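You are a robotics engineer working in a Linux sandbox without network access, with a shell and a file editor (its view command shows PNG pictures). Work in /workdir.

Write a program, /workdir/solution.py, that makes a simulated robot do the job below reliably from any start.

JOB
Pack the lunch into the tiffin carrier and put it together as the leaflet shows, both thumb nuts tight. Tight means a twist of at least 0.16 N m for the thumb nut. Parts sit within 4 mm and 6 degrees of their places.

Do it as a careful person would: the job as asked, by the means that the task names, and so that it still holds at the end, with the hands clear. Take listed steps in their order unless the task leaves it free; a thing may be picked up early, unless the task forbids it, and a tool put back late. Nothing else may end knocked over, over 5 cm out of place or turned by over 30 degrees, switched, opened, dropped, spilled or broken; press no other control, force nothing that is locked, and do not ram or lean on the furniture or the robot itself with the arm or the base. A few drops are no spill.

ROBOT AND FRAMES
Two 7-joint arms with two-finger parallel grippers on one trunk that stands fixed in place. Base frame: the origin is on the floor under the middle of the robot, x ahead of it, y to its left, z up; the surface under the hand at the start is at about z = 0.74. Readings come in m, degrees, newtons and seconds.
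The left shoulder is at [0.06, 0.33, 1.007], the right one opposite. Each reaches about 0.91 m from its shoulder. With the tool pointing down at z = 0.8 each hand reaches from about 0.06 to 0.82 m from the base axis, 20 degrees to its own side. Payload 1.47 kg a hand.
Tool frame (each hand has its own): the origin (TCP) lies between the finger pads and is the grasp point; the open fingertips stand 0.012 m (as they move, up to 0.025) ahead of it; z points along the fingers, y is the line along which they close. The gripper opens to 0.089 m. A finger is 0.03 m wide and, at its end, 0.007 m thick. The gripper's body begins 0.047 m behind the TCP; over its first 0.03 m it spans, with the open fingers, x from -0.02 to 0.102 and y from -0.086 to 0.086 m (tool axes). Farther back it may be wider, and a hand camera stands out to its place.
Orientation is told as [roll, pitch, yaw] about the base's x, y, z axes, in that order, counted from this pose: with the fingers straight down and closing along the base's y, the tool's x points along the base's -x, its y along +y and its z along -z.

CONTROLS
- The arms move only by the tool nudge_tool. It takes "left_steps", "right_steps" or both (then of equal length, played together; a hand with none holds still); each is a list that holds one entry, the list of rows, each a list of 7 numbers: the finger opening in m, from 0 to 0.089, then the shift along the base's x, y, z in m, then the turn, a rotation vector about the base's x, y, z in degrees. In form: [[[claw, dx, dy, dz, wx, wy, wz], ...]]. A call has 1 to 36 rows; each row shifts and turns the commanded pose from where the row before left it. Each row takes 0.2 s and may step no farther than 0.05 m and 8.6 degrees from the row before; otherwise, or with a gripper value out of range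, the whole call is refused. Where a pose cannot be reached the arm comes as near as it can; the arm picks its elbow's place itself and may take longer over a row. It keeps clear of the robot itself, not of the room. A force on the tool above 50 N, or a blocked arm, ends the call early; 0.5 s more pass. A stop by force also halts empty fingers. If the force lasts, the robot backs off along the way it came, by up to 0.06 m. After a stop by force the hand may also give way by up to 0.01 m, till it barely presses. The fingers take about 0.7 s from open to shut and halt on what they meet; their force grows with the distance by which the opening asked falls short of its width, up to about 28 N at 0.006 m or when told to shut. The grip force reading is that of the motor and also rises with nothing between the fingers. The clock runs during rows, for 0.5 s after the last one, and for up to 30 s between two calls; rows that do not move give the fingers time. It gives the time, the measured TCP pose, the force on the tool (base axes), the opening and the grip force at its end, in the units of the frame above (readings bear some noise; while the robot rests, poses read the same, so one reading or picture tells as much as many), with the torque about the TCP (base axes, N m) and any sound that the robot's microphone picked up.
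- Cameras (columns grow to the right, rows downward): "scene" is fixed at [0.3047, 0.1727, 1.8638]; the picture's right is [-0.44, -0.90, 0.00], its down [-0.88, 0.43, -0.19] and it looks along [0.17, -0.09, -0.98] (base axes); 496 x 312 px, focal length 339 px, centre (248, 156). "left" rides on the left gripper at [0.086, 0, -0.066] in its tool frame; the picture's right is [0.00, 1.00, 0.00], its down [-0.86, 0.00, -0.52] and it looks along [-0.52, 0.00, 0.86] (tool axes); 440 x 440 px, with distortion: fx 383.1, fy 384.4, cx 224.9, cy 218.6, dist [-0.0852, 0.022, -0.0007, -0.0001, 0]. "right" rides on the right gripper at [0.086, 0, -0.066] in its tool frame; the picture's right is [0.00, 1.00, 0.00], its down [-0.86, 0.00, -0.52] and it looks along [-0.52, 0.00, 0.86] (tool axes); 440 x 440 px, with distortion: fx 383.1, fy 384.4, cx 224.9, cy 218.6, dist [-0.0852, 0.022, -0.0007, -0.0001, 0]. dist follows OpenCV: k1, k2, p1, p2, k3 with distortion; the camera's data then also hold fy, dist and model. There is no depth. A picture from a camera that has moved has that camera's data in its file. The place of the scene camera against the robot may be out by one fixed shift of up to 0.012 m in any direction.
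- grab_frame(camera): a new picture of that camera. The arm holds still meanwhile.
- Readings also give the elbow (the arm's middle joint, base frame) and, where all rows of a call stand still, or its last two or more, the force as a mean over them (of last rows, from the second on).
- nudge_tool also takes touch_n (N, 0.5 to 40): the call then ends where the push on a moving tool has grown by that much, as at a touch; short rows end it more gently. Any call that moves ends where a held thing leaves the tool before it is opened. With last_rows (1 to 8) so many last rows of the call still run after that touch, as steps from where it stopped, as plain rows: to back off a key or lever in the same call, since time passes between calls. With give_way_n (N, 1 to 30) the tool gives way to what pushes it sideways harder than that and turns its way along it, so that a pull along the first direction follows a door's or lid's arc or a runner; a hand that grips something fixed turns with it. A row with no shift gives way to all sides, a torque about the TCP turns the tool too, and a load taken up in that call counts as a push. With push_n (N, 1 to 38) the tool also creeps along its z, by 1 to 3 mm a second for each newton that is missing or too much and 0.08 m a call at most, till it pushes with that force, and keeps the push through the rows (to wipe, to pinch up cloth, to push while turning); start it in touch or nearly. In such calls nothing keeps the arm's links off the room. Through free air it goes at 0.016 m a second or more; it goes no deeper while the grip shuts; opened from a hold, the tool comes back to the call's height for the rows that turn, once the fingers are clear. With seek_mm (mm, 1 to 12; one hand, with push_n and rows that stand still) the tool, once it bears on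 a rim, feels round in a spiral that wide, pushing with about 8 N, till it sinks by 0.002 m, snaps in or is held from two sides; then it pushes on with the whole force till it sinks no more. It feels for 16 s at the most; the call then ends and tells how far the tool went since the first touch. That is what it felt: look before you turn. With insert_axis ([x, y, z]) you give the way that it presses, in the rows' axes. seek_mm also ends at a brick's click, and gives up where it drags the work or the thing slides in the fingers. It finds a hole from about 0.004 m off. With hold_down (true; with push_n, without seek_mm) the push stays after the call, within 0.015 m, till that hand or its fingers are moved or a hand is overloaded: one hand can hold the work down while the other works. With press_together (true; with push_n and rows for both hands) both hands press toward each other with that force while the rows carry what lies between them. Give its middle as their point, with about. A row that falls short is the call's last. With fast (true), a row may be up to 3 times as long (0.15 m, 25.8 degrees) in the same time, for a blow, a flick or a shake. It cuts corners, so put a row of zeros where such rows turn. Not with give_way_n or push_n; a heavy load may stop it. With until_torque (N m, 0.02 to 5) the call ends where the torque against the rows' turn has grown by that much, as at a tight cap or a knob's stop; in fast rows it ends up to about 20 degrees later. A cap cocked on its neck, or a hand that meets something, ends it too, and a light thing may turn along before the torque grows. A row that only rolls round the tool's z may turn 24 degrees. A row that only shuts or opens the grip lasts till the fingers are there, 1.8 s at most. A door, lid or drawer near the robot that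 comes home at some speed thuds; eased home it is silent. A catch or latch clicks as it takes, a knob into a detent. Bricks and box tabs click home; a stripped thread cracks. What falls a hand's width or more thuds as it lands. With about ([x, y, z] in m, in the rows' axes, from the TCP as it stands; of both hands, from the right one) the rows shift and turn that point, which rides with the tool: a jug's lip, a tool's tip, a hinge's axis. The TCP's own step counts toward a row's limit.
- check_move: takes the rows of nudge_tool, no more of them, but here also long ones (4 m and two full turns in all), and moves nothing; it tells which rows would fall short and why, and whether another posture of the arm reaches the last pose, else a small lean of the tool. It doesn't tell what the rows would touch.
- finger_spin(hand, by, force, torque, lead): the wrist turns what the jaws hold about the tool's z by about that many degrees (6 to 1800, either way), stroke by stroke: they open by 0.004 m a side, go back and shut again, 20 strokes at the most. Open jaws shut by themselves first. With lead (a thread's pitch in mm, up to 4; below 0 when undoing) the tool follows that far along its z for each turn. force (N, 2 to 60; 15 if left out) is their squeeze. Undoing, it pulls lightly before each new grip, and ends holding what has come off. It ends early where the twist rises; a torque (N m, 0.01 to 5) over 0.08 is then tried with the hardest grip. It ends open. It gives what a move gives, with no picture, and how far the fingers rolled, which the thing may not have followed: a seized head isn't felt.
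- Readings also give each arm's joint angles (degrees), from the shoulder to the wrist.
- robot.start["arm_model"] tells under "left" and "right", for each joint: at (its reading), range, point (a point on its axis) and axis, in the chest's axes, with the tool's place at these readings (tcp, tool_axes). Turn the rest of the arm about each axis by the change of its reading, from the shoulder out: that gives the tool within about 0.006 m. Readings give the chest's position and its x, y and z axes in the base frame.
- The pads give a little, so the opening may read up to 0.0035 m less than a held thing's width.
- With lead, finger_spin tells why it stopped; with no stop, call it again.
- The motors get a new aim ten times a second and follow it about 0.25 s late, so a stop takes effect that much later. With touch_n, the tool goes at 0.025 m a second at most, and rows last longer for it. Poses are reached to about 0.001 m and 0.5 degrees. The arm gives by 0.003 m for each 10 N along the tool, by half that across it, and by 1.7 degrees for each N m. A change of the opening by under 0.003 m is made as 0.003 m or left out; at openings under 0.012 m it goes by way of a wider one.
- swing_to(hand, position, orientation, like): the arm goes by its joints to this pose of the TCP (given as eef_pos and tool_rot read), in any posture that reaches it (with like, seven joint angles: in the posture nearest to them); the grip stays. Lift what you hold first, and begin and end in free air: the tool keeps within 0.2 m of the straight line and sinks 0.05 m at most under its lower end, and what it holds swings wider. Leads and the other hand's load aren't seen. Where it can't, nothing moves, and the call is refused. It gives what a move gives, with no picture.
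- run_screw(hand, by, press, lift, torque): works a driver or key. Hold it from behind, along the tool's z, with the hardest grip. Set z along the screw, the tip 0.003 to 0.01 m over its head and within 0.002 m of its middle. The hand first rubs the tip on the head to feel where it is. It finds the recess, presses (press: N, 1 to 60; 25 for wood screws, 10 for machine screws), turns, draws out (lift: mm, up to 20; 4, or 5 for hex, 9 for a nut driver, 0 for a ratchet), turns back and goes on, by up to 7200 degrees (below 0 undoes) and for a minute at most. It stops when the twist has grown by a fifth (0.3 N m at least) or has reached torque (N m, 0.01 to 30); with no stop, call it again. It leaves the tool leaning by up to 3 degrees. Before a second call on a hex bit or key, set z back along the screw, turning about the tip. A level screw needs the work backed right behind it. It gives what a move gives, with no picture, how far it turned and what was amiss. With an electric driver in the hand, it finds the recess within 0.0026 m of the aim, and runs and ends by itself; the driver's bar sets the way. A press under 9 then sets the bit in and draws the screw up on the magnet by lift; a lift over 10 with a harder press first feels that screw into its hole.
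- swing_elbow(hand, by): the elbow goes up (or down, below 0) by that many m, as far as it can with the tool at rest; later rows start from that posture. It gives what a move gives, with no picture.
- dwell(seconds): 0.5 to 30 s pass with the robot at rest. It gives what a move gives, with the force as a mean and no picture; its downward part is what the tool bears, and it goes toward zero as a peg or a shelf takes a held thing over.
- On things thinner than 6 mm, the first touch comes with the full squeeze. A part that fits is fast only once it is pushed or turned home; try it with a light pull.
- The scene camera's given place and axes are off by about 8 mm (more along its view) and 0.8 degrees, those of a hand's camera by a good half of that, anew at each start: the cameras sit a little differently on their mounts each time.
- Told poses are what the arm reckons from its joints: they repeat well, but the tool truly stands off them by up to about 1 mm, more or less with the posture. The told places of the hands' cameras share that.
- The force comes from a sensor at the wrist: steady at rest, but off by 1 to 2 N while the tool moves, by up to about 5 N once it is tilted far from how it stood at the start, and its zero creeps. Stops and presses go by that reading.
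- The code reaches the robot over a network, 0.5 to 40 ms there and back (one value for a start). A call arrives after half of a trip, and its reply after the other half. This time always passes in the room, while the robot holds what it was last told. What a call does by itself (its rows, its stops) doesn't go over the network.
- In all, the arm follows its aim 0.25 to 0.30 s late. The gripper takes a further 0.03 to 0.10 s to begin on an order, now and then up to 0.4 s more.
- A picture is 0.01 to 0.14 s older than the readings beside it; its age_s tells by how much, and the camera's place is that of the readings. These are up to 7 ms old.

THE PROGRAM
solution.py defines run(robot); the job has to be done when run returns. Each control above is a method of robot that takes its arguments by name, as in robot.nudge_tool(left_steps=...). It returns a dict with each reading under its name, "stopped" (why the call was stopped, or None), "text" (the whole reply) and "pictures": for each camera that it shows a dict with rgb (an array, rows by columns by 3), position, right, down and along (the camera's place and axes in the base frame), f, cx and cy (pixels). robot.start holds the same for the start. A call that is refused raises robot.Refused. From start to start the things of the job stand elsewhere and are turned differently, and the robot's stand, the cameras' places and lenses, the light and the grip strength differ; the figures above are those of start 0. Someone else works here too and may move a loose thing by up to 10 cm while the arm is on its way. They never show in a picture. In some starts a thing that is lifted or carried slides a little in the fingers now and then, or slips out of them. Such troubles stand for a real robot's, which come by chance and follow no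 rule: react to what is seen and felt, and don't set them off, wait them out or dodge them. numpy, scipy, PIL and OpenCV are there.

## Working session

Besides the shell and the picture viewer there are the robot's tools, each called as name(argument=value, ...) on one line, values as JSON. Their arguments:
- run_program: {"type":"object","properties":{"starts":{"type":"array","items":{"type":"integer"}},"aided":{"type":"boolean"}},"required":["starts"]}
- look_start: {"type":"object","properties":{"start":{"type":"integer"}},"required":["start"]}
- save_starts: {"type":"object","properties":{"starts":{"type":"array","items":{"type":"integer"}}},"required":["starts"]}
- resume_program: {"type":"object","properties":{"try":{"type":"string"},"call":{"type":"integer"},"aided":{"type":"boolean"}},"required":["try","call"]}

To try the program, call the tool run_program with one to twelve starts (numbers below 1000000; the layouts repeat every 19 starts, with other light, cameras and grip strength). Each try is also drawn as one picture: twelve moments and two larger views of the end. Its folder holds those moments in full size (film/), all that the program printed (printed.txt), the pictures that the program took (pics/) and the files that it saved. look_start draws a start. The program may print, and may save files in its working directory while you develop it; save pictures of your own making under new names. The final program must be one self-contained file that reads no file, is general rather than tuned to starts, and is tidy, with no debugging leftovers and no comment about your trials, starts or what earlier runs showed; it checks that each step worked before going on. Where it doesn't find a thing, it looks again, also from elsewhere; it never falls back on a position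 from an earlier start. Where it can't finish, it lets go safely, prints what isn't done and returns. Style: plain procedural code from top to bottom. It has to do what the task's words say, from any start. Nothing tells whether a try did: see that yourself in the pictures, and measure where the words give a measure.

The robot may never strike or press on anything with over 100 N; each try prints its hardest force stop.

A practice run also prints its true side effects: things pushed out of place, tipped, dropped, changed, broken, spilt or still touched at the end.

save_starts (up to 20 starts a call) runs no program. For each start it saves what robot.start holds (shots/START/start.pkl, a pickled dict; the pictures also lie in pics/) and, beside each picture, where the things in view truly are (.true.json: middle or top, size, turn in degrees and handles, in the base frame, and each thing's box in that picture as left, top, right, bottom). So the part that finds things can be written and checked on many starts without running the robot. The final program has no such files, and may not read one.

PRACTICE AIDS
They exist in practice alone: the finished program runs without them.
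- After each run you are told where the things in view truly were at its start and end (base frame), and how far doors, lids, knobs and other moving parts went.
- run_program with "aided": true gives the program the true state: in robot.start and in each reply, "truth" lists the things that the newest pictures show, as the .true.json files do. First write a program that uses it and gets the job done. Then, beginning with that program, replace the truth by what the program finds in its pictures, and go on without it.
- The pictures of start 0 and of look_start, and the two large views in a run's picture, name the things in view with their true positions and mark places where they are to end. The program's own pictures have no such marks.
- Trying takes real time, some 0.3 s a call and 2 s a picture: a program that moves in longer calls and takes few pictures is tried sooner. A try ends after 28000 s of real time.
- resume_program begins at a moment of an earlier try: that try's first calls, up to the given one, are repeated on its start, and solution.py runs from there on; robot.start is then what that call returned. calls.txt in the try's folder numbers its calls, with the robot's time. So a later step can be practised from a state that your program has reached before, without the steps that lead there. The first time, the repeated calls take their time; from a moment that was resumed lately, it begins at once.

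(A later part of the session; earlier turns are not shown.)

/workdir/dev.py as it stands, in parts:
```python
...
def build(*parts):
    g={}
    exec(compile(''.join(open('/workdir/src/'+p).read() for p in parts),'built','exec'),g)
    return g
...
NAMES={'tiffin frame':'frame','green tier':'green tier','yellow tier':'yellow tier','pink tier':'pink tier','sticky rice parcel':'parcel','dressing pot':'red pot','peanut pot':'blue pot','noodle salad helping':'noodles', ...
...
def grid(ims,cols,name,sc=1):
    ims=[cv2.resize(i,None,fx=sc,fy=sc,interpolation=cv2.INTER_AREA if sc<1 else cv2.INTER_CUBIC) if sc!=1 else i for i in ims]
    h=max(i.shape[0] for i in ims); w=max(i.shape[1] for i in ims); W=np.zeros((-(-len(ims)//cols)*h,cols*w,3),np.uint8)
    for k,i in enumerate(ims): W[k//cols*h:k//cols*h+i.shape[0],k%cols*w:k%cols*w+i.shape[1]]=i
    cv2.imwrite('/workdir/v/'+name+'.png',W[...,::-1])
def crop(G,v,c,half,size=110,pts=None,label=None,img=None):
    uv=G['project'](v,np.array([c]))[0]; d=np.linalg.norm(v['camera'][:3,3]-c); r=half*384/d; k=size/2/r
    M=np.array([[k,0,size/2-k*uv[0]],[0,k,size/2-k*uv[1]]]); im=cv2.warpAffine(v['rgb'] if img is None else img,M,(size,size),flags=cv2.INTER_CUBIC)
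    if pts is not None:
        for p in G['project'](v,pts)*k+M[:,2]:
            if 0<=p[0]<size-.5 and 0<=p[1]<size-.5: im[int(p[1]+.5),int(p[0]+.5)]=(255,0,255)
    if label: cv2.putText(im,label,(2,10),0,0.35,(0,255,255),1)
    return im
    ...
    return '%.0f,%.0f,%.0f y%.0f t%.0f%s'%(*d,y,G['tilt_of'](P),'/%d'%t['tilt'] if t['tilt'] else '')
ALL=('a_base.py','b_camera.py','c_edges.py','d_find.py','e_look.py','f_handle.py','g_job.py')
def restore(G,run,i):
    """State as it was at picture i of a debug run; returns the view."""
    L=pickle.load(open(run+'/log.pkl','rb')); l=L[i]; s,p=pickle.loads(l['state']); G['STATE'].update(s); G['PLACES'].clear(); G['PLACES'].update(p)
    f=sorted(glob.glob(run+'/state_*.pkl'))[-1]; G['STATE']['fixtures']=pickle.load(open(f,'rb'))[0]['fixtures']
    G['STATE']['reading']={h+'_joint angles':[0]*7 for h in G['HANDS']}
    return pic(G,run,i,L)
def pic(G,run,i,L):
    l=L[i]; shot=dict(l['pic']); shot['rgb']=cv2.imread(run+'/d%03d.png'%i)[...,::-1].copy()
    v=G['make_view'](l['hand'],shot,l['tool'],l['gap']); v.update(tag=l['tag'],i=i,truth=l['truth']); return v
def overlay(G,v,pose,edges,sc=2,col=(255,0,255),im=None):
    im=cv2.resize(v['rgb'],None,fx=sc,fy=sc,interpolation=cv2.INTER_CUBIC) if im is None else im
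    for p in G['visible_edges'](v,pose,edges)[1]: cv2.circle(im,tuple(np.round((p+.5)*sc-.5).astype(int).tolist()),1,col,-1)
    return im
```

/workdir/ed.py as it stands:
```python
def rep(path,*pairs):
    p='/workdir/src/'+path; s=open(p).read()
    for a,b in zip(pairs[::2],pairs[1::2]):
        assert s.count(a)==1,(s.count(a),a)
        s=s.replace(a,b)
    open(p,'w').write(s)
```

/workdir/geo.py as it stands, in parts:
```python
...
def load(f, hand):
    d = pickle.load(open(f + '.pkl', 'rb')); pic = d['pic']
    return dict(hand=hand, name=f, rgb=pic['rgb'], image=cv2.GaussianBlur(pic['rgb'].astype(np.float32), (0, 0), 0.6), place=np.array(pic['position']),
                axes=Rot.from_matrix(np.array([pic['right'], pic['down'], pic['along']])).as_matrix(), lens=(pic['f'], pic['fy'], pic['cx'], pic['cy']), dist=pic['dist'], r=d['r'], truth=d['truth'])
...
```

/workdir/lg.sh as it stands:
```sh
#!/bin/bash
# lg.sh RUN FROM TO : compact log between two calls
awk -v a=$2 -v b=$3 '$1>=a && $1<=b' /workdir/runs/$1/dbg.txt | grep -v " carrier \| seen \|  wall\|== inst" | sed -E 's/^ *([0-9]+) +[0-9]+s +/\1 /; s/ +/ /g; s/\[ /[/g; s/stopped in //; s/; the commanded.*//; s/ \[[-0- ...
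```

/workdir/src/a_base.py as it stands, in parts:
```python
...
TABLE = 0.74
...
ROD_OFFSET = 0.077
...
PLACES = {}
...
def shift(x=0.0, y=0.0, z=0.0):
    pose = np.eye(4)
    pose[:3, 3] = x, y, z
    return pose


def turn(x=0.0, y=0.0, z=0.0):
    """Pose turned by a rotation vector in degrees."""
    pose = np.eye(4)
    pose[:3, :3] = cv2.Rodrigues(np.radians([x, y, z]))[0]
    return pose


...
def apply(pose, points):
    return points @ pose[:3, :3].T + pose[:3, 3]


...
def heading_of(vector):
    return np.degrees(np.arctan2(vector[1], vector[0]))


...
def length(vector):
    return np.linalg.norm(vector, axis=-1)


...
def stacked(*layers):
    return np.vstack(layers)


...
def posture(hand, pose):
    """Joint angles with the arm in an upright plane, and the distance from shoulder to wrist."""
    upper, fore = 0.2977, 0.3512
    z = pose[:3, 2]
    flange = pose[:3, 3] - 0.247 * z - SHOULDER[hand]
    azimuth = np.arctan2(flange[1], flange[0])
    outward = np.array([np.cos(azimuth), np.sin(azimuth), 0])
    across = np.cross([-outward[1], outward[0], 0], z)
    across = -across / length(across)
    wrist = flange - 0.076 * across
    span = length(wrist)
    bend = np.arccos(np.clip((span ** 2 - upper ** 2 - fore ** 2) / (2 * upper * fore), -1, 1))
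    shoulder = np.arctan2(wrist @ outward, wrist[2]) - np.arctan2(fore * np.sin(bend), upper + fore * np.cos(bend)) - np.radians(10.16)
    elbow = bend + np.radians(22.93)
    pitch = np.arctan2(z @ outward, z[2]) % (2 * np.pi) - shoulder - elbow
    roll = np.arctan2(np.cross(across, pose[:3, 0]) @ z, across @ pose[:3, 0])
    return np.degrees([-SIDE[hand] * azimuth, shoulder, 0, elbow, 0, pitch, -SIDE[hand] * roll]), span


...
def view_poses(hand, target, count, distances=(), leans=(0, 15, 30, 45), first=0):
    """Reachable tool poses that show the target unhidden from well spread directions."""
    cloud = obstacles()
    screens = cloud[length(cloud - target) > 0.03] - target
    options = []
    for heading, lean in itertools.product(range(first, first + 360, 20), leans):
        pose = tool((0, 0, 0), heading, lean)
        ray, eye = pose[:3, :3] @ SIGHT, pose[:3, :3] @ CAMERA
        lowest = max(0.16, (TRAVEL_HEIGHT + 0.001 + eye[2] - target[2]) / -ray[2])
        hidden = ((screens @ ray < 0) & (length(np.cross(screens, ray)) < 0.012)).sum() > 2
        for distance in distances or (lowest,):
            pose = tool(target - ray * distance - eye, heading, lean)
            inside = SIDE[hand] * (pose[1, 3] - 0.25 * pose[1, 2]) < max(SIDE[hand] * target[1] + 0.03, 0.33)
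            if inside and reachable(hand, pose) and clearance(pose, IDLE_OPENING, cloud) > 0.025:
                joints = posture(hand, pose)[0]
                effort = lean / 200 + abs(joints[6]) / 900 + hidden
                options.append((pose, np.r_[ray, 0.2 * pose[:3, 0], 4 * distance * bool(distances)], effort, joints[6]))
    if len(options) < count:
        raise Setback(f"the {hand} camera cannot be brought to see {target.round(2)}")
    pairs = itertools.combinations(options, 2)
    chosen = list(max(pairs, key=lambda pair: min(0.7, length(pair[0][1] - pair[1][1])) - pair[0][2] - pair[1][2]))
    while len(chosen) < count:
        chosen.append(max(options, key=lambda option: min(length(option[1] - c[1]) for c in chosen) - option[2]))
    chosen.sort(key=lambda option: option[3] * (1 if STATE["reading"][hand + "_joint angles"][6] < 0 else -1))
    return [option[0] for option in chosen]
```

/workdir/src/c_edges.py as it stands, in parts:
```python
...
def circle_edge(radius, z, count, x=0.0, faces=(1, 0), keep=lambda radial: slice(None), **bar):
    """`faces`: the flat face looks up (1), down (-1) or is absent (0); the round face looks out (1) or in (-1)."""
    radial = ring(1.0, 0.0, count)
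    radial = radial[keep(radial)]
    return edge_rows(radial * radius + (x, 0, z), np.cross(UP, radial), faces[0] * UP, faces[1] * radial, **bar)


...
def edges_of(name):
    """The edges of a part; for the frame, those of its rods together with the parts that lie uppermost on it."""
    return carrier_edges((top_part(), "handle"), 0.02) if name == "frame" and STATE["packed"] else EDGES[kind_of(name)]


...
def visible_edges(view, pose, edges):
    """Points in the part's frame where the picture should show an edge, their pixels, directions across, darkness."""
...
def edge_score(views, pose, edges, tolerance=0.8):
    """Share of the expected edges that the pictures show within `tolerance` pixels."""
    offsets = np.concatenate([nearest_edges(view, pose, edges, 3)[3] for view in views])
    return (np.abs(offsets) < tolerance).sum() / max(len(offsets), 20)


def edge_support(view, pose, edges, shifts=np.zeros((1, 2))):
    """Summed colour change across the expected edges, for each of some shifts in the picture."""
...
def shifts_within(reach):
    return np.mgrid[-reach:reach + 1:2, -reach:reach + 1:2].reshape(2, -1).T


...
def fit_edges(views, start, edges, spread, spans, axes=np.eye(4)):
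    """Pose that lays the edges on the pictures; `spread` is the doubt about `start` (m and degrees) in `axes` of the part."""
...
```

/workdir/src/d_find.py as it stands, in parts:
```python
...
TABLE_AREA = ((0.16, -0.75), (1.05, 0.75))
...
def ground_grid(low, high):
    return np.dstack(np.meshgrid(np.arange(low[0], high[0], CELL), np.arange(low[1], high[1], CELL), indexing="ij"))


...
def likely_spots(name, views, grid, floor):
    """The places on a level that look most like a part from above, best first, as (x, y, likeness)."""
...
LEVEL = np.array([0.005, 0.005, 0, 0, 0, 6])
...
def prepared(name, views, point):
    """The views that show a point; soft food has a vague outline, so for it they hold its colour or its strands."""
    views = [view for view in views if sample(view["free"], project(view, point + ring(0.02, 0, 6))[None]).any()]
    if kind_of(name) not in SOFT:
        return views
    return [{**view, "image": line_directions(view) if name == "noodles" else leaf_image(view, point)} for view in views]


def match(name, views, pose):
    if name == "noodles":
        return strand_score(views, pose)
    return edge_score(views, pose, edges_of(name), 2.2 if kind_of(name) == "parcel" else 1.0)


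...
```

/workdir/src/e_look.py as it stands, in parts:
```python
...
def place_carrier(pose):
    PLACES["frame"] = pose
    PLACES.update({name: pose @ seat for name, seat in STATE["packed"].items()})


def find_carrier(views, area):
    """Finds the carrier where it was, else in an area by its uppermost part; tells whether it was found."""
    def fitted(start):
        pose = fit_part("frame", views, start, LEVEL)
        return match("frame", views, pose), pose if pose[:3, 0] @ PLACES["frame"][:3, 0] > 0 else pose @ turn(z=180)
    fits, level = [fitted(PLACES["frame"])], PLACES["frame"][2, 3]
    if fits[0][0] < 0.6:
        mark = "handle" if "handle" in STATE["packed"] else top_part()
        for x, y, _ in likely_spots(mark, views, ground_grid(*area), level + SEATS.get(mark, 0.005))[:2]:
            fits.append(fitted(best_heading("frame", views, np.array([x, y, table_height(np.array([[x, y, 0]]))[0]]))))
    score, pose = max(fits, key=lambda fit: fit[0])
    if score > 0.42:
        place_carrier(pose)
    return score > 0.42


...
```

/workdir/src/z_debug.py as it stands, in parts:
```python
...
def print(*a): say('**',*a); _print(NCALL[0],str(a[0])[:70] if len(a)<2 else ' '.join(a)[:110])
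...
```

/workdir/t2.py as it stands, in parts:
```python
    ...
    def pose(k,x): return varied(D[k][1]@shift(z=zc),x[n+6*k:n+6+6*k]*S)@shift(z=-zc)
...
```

View /workdir/v/a.png

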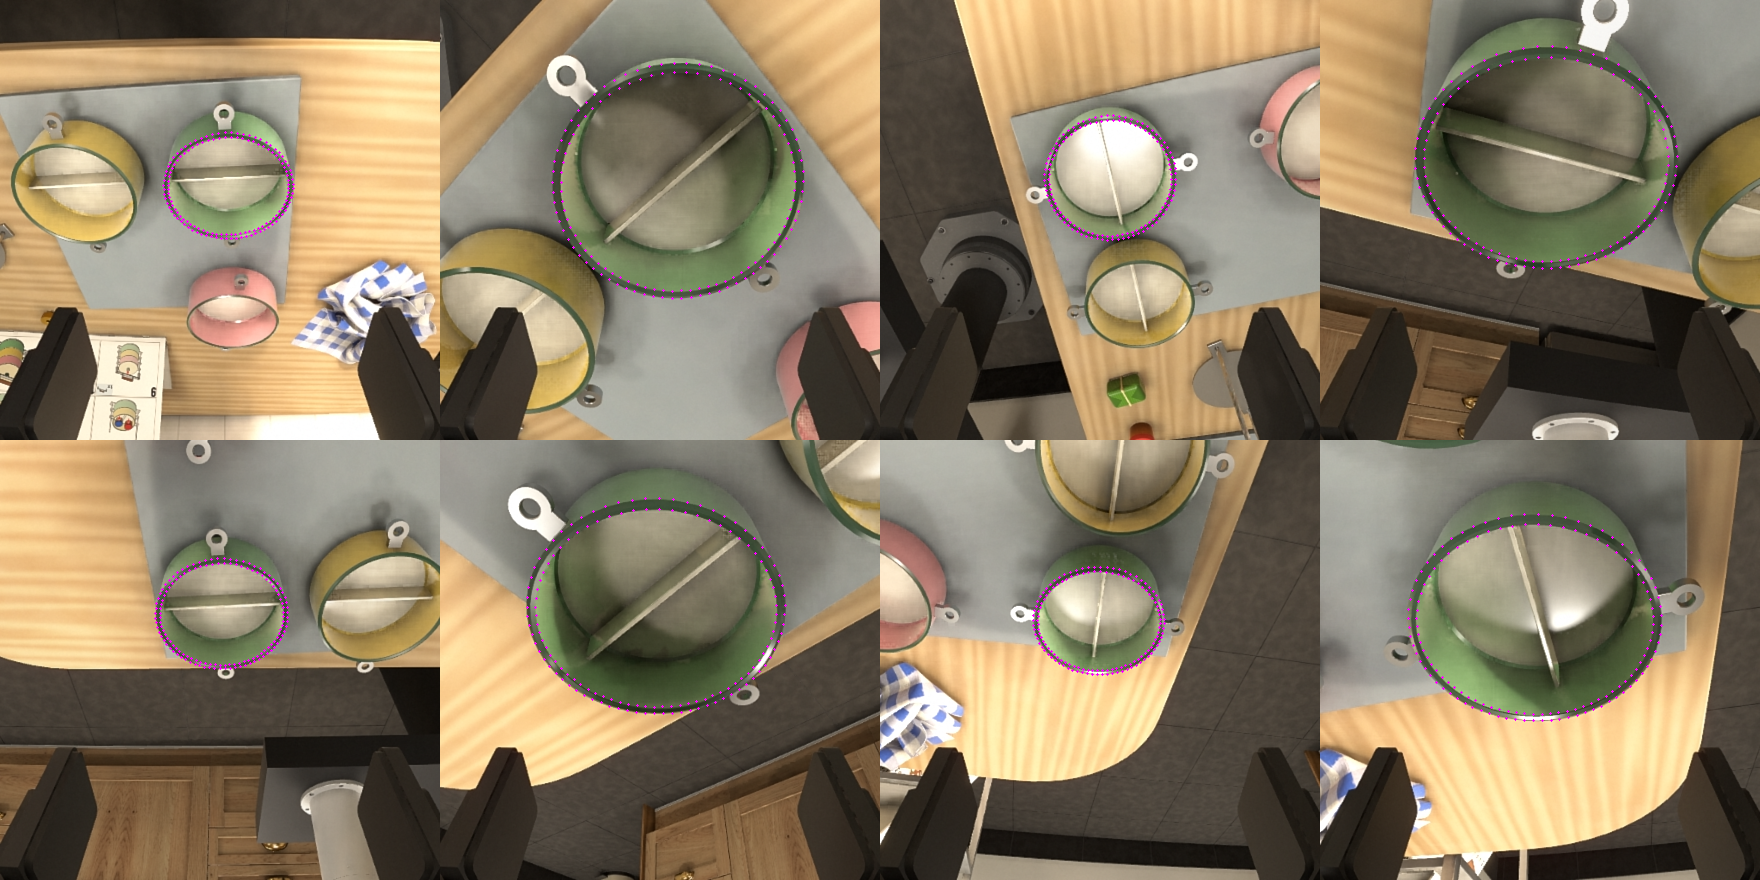

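```bash
cd /workdir && cat > t31.py <<'E'
from dev import *
G=build(*ALL); run='/workdir/runs/'+sys.argv[1]; call=int(sys.argv[2])
L=pickle.load(open(run+'/log.pkl','rb'))
idx=[i for i,l in enumerate(L) if l['tag']=='carrier' and l['call']<=call][-3:]
restore(G,run,idx[-1])
V=[pic(G,run,i,L) for i in idx]; print(idx,list(G['STATE']['packed']))
E=G['edges_of']('frame'); P0=G['PLACES']['frame']
P=G['fit_part']('frame',V,P0,G['LEVEL']); print(P0[:3,3],P[:3,3],G['heading_of'](P0[:3,0]),G['heading_of'](P[:3,0]))
for tol in (1,1.5,2): print(tol,[round(G['edge_score']([v],P,E,tol),2) for v in V],round(G['edge_score'](V,P0,E,tol),2))
print([(t['name'],t['centre'],t['yaw'],t['tilt']) for t in V[0]['truth'] if t['name'] in('thumb nut','carrying handle','tiffin lid','tiffin frame')])
grid([overlay(G,v,P,E,2)[100:750,100:750] for v in V],3,'a')
E
python t31.py 032_start56 1193
```

```text
[213, 214, 215] ['green tier', 'parcel 1', 'parcel 2', 'yellow tier', 'red pot', 'blue pot', 'pink tier', 'noodles', 'lid', 'handle', 'nut 1']
[ 0.54542802 -0.04546628  0.75      ] [ 0.54504499 -0.04608067  0.75      ] 73.55014706703439 73.91356803061932
1 [np.float64(0.42), np.float64(0.32), np.float64(0.31)] 0.36
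1.5 [np.float64(0.67), np.float64(0.52), np.float64(0.51)] 0.58
2 [np.float64(0.81), np.float64(0.65), np.float64(0.65)] 0.75
[('tiffin frame', [0.544, -0.047, 0.848], -106.0, 0), ('tiffin lid', [0.543, -0.048, 0.911], 125.0, 0), ('carrying handle', [0.544, -0.047, 0.931], 73.0, 0), ('thumb nut', [0.418, -0.019, 0.747], -82.0, 0), ('thumb nut', [0.566, 0.027, 0.94], -109.0, 0)]
```

View /workdir/v/a.png

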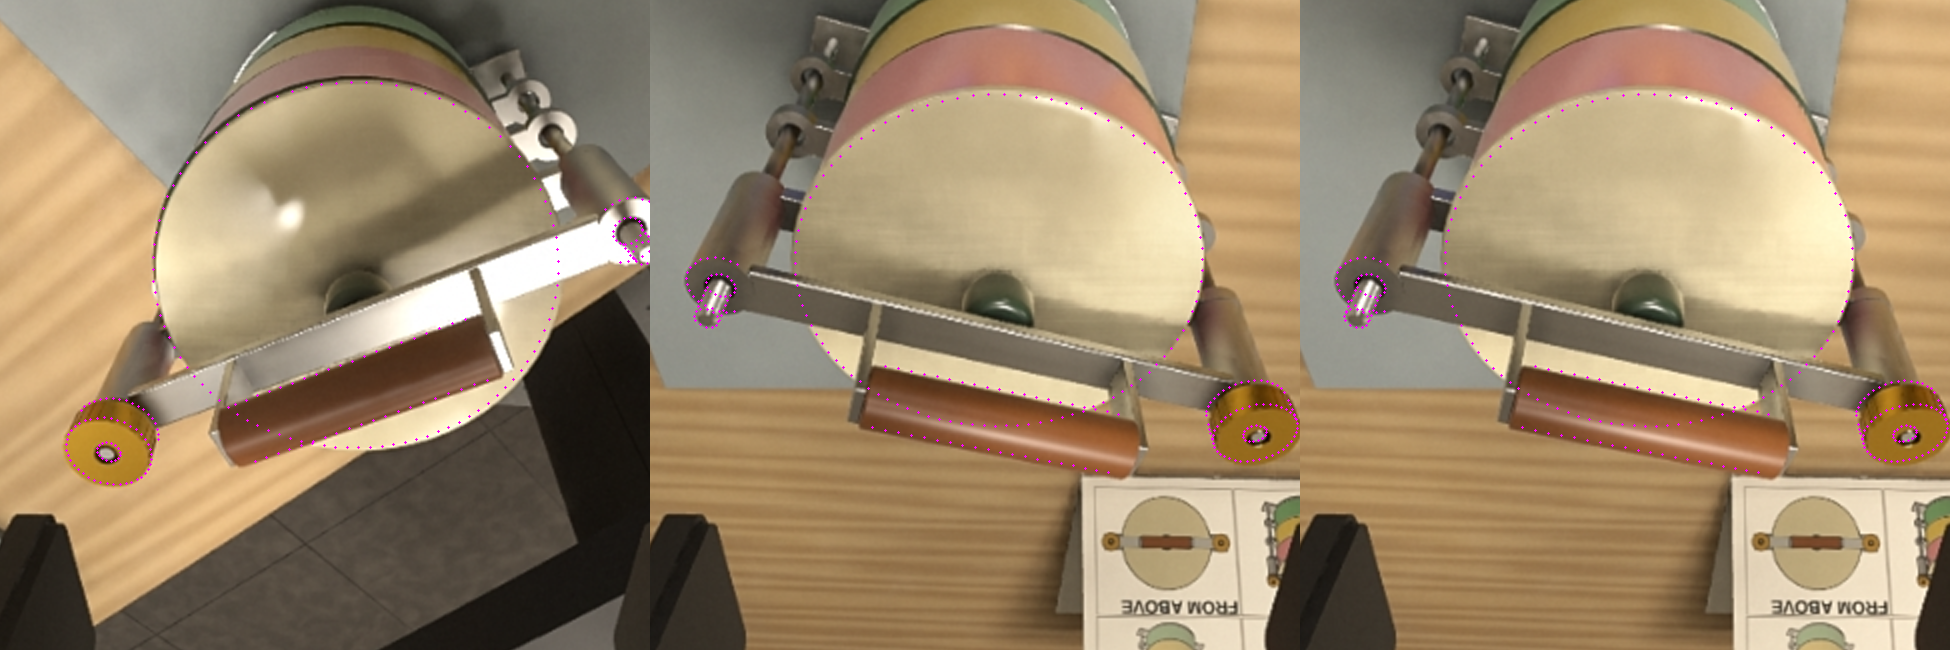

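```bash
cd /workdir && cat > t32.py <<'E'
from dev import *
G=build(*ALL); rng=np.random.default_rng(0); R=[]
for run in sorted(glob.glob('/workdir/runs/032_*')+glob.glob('/workdir/runs/029_*')):
    L=pickle.load(open(run+'/log.pkl','rb'))
    idx=[i for i,l in enumerate(L) if l['tag']=='carrier']
    seen=set()
    for k in range(0,len(idx)-2,3):
        tri=idx[k:k+3]
        if tri[2]-tri[0]!=2: continue
        s,p=pickle.loads(L[tri[2]]['state']); key=(len(s['packed']),L[tri[0]]['hand'])
        if key in seen or key[0] in (2,3,5): continue
        seen.add(key); restore(G,run,tri[2]); V=[pic(G,run,i,L) for i in tri]
        E=G['edges_of']('frame'); P0=G['PLACES']['frame']; P=G['fit_part']('frame',V,P0,G['LEVEL'])
        a=rng.uniform(0,6.28); d=rng.uniform(.015,.05); Q=G['fit_part']('frame',V,G['shift'](d*np.cos(a),d*np.sin(a))@P0@G['turn'](z=rng.choice([0,25])),G['LEVEL'])
        wrong=np.linalg.norm((Q-P)[:3,3])>.003 or abs(G['heading_of']((G['inverse'](P)@Q)[:3,0]))>3
        R.append((key[0],wrong,*[G['edge_score'](V,X,E,t) for X in (P,Q) for t in (1,1.5,2)],np.linalg.norm((Q-P)[:3,3])))
R=np.array(R); np.save('/tmp/t32.npy',R)
for n in np.unique(R[:,0]):
    r=R[R[:,0]==n]; w=r[r[:,1]>0]; print(int(n),len(r),'true min',r[:,2:5].min(0).round(2),'med',np.median(r[:,2:5],0).round(2),'| wrong',len(w),w[:,5:8].max(0).round(2),np.median(w[:,5:8],0).round(2))
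E
time python t32.py
```

```text
0 14 true min [0.24 0.32 0.36] med [0.66 0.82 0.9 ] | wrong 14 [0.2  0.3  0.35] [0.14 0.18 0.21]
1 27 true min [0.61 0.76 0.86] med [0.72 0.85 0.91] | wrong 27 [0.33 0.42 0.46] [0.14 0.19 0.24]
4 25 true min [0.59 0.75 0.83] med [0.7  0.83 0.89] | wrong 25 [0.27 0.35 0.42] [0.14 0.18 0.22]
6 22 true min [0.62 0.73 0.82] med [0.71 0.81 0.88] | wrong 22 [0.28 0.37 0.45] [0.13 0.18 0.22]
7 24 true min [0.22 0.3  0.36] med [0.63 0.77 0.85] | wrong 24 [0.21 0.28 0.33] [0.11 0.15 0.19]
8 18 true min [0.48 0.68 0.77] med [0.56 0.72 0.84] | wrong 18 [0.23 0.31 0.39] [0.14 0.2  0.25]
9 14 true min [0.49 0.59 0.69] med [0.7  0.81 0.89] | wrong 14 [0.2  0.25 0.29] [0.11 0.14 0.17]
10 18 true min [0.48 0.65 0.75] med [0.56 0.72 0.81] | wrong 18 [0.22 0.3  0.39] [0.15 0.22 0.28]
11 15 true min [0.35 0.57 0.64] med [0.59 0.76 0.83] | wrong 15 [0.25 0.34 0.4 ] [0.15 0.2  0.26]
12 21 true min [0.45 0.61 0.72] med [0.64 0.78 0.86] | wrong 21 [0.31 0.36 0.41] [0.15 0.21 0.28]
real	0m27.431s
user	0m27.183s
sys	0m0.318s
```

```bash
cd /workdir && python - <<'E'
from ed import rep
rep('e_look.py','''        return match("frame", views, pose), pose if pose[:3, 0] @ PLACES["frame"][:3, 0] > 0 else pose @ turn(z=180)''',
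'''        return edge_score(views, pose, edges_of("frame"), 2.0), pose @ turn(z=180 * (pose[:3, 0] @ PLACES["frame"][:3, 0] < 0))''',
'if fits[0][0] < 0.6:','if fits[0][0] < 0.8:',
'''    if score > 0.42:
        place_carrier(pose)
    return score > 0.42''','''    if score > 0.54:
        place_carrier(pose)
    return score > 0.54''')
rep('a_base.py','''        chosen.append(max(options, key=lambda option: min(length(option[1] - c[1]) for c in chosen) - option[2]))''',
'''        options = [option for option in options if all(option is not c for c in chosen)]
        chosen.append(max(options, key=lambda option: min(length(option[1] - c[1]) for c in chosen) - option[2]))''')
E
grep -h "== end" runs/032_*/dbg.txt
cat > t33.py <<'E'
from dev import *
G=build(*ALL); run='/workdir/runs/'+sys.argv[1]; name=sys.argv[2]; a,b=map(int,sys.argv[3:5]); half=float(sys.argv[5]) if len(sys.argv)>5 else .12
L=pickle.load(open(run+'/log.pkl','rb')); ims=[]
idx=[i for i,l in enumerate(L) if a<=l['call']<=b]; restore(G,run,idx[0])
for i in idx:
    v=pic(G,run,i,L); ts=[t for t in v['truth'] if NAMES.get(t['name'])==name]
    if ts:
        uv=G['project'](v,np.array([ts[0]['centre']]))[0]
        if 30<uv.min() and uv.max()<410: ims.append(crop(G,v,ts[0]['centre'],half,300,label='%d %s'%(i,v['tag']))); t=ts[0]
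print(t); grid(ims[:12],6,'a')
E
python t33.py 032_start44 "pink tier" 630 700; cp v/a.png v/b.png; python t33.py 032_start52 handle 784 1000
```

```text
1324 1677s == end 1744 s real, 178 s cpu
1314 1958s == end 2664 s real, 52 s cpu
1329 1969s == end 2528 s real, 52 s cpu
1388 1816s == end 1798 s real, 182 s cpu
1334 1945s == end 2545 s real, 56 s cpu
1490 2132s == end 2700 s real, 105 s cpu
1281 1831s == end 2408 s real, 50 s cpu
2108 2895s == end 3485 s real, 201 s cpu
{'name': 'carrying handle', 'centre': [0.696, -0.234, 0.755], 'size': [0.172, 0.018, 0.076], 'yaw': 79.0, 'tilt': 102, 'foot_top_z': [0.736, 0.774]}Traceback (most recent call last):
  File "/workdir/t33.py", line 10, in <module>
    print(t); grid(ims[:12],6,'a')
          ^
NameError: name 't' is not defined. Did you mean: 'ts'?
```

View /workdir/v/b.png

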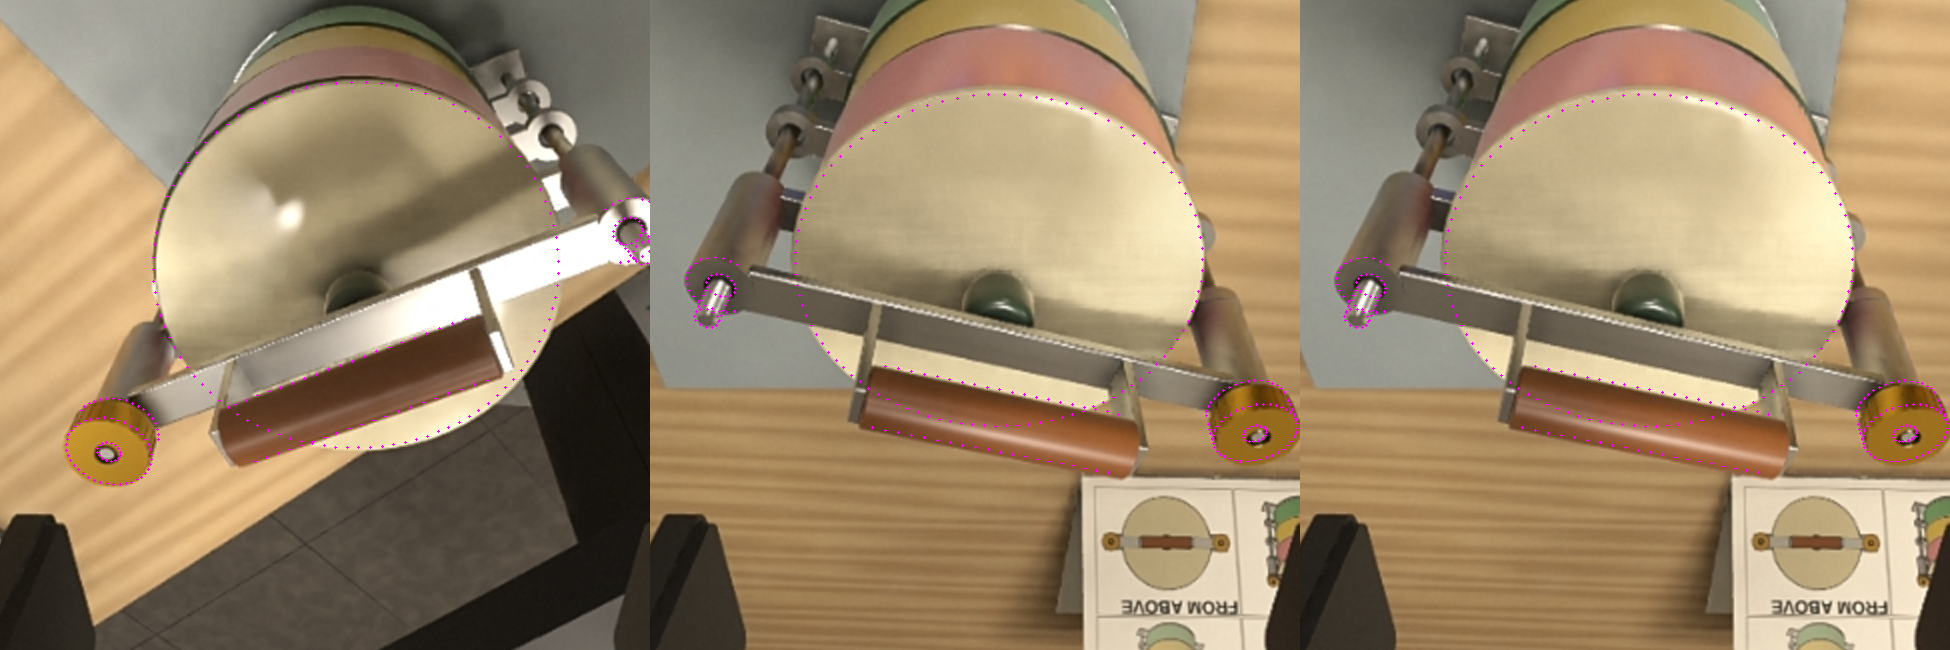

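View /workdir/v/a.png

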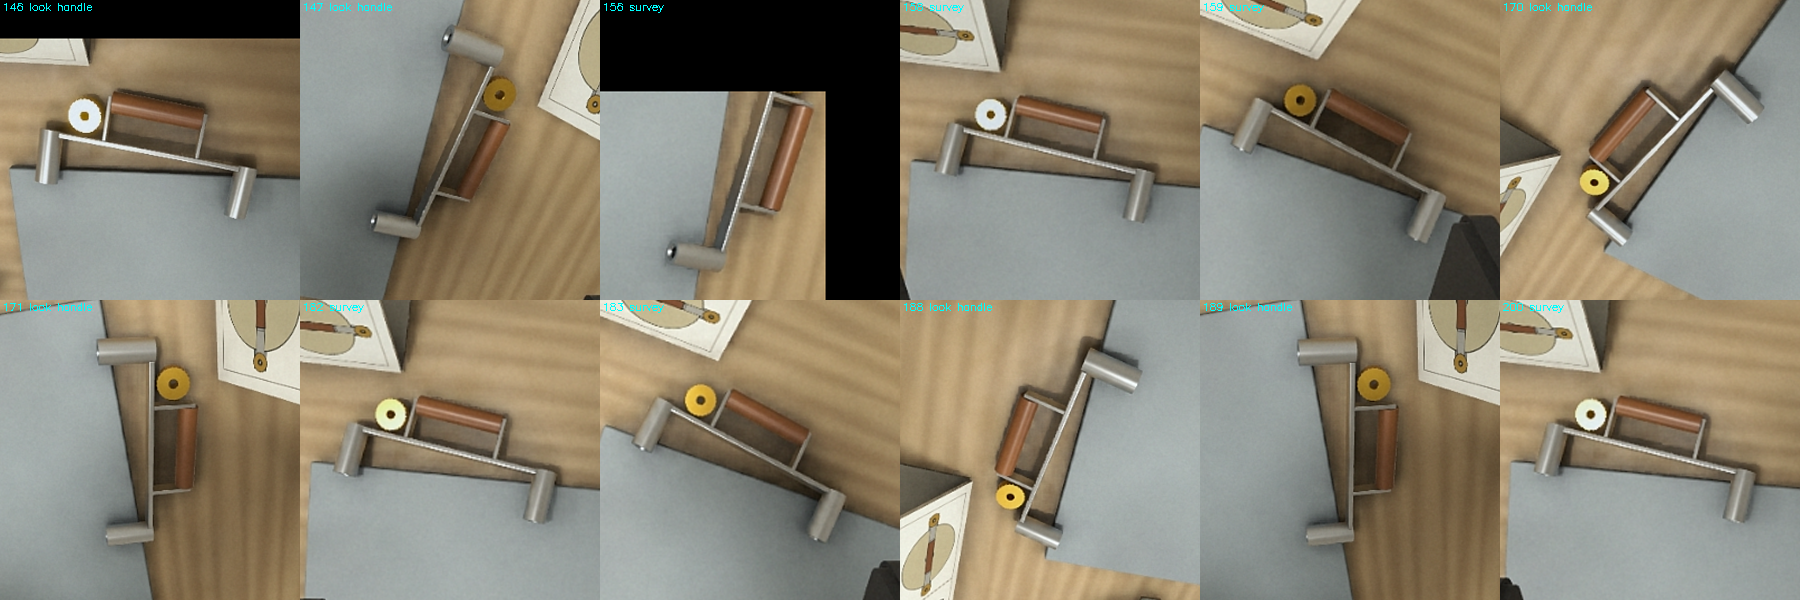

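```bash
cd /workdir && ./lg.sh 032_start44 590 760; python - <<'E'
from dev import *
G=build(*ALL); run='/workdir/runs/032_start44'
L=pickle.load(open(run+'/log.pkl','rb'))
idx=[i for i,l in enumerate(L) if 630<=l['call']<=690]; print(idx)
for i in range(idx[0],len(L)):
    ts=[t for t in L[i]['truth'] if 'pink' in t['name']]
    if ts: print(i,L[i]['tag'],ts[0])
grid([cv2.imread(run+'/d%03d.png'%i)[...,::-1] for i in idx[:13]],5,'a',0.7)
E
```

```text
591 confirm blue pot m0.85 fit [0.5 -0.2 0.3] 0 t1 seat [0.2 0.2 0.5] y0.0 t0/0
607 look left pink tier at [0.761 0.47 0.776] err [0.2 -0.3 0. ] y-0.1 t0/0
615 near pink tier True 112 m0.74 d1.4
629 take left pink tier fit True c0.15 at [0.761 0.47 0.776] err [0.4 -0.2 0. ] y-0.1 t0/0 gap 0.0053 26.6
630 ** Setback: the pink tier slipped out of the fingers.
674 survey pink tier [-215. -436. 43.] 1 0
684 confirm pink tier m0.13 fit [28.8 -0.8 -40.7] 0 t1 seat at [0.546 0.034 0.867] y-78 t0
699 look left pink tier at [0.546 0.035 0.819] y102 t1
707 near pink tier True 135 m0.73 d1.5
721 take left pink tier fit True c0.43 at [0.546 0.035 0.819] y-78 t0 gap 0.0053 27.1
724 held 136 moved [-0. -0.7 -0.3] [0.1 -0. -0.6] m0.72 at [0.545 0.034 0.975] y-78 t0
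734 lower 10.5 left -0.2 z 0.9541
737 lower 56.6 left -0.9 z 0.8966
752 confirm pink tier m0.10 fit [28.8 -0.5 -40.7] 0 t1 seat at [0.545 0.034 0.867] y-78 t0
752 ** Setback: the pink tier does not sit at its place.
[113, 114, 115, 116, 117, 118, 119, 120, 121, 122, 123, 124, 125, 126, 127, 128, 129, 130]
```

View /workdir/v/a.png

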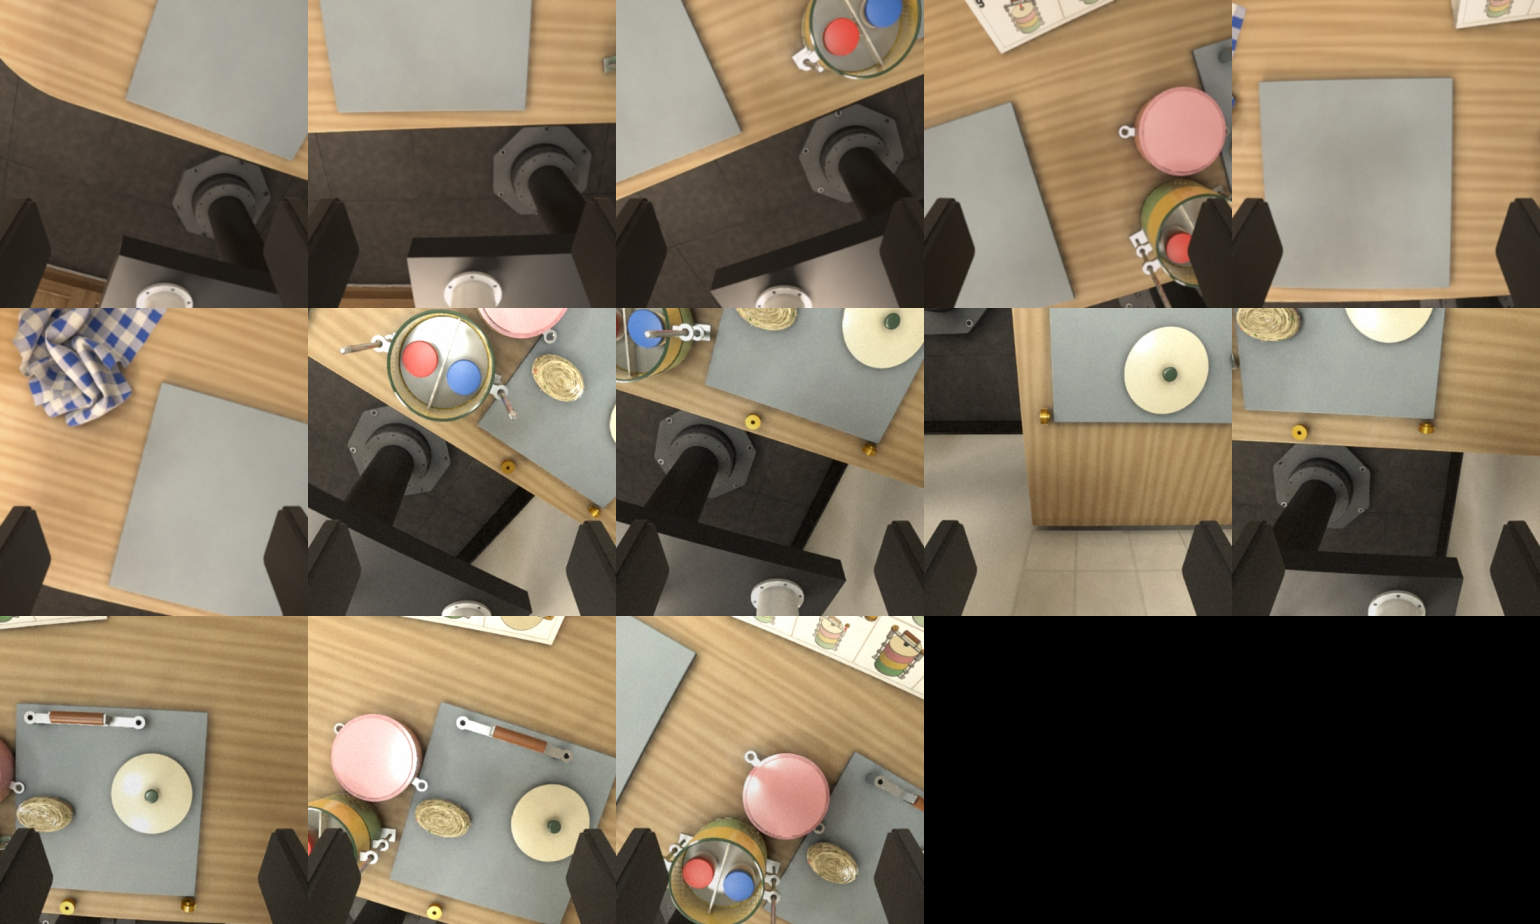

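```bash
cd /workdir && cat > t34.py <<'E'
from dev import *
G=build(*ALL); globals().update({k:v for k,v in G.items() if k not in('grid',)}); run='/workdir/runs/032_start44'
L=pickle.load(open(run+'/log.pkl','rb')); restore(G,run,113)
V=[pic(G,run,i,L) for i in range(113,126)]
print(likely_spots('pink tier',V,ground_grid(*TABLE_AREA),TABLE+.005)[:3])
x,y,_=likely_spots('pink tier',V,ground_grid(*TABLE_AREA),TABLE+.005)[0]
V=prepared('pink tier',V+[pic(G,run,i,L) for i in range(126,135)],np.array([x,y,.78]))
def eye(z,hole,f): return [edge for side in (1, -1) for edge in (circle_edge(hole, z, 16, side * ROD_OFFSET,(f,0)),circle_edge(0.009, z, 28, side * ROD_OFFSET,(f,0), keep=lambda radial: side * radial[:, 0] > -0.5))]
E=stacked(circle_edge(0.061, 0.0506, 72, faces=(1,1),tube=0.002, dark=True),circle_edge(0.0623,0.0047,72,faces=(-1,0)),circle_edge(0.057,0.0,72,faces=(-1,0)),*eye(0.038,0.00425,-1))
P=[shift(x,y,TABLE+.052)@turn(z=a)@turn(x=180) for a in range(0,180,3)]
P=max(P,key=lambda p:sum(edge_support(v,p,E,shifts_within(8)).max() for v in V))
P=fit_edges(V,P,E,LEVEL,(12,8,6,4,3)); print(P.round(4),heading_of(P[:3,0]),edge_score(V,P,E,1.0))
ims=[crop(G,v,P[:3,3]-(0,0,.02),0.1,440,pts=apply(P,visible_edges(v,P,E)[0]),label=str(v['i'])) for v in V]
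grid(ims[:8],4,'a')
pickle.dump(P,open('/tmp/P.pkl','wb'))
for nm,f,rs,zs in (('shoulder',lambda r,z:circle_edge(r,z,72,faces=(-1,0)),np.arange(.060,.064,.0005),np.arange(0,.008,.001)),('foot',lambda r,z:circle_edge(r,z,72,faces=(-1,0)),np.arange(.054,.059,.0005),np.arange(-.002,.006,.001)),('eye',lambda r,z:stacked(*eye(z,r,-1)),(.004,.0043,.0046),np.arange(.034,.043,.001))):
    print(nm,sorted([(round(edge_score(V,P,f(r,z),.8),2),round(r,4),round(z,4)) for r in rs for z in zs])[-3:])
E
python t34.py | sed 's/np.float64//g'
```

```text
[[0.682      0.006      1.35296797]
 [0.548      0.034      0.60041079]
 [0.57       0.034      0.40292022]]
[[ 0.2977  0.9547  0.      0.6809]
 [ 0.9547 -0.2977 -0.      0.0047]
 [-0.      0.     -1.      0.792 ]
 [ 0.      0.      0.      1.    ]] 72.67937298988795 0.5222278998467041
shoulder [((0.7), (0.0625), (0.003)), ((0.76), (0.0625), (0.005)), ((0.86), (0.0625), (0.004))]
foot [((0.51), (0.056), (0.0)), ((0.52), (0.0565), (0.0)), ((0.55), (0.056), (-0.001))]
eye [((0.51), 0.0046, (0.035)), ((0.52), 0.0043, (0.036)), ((0.53), 0.0046, (0.036))]
```

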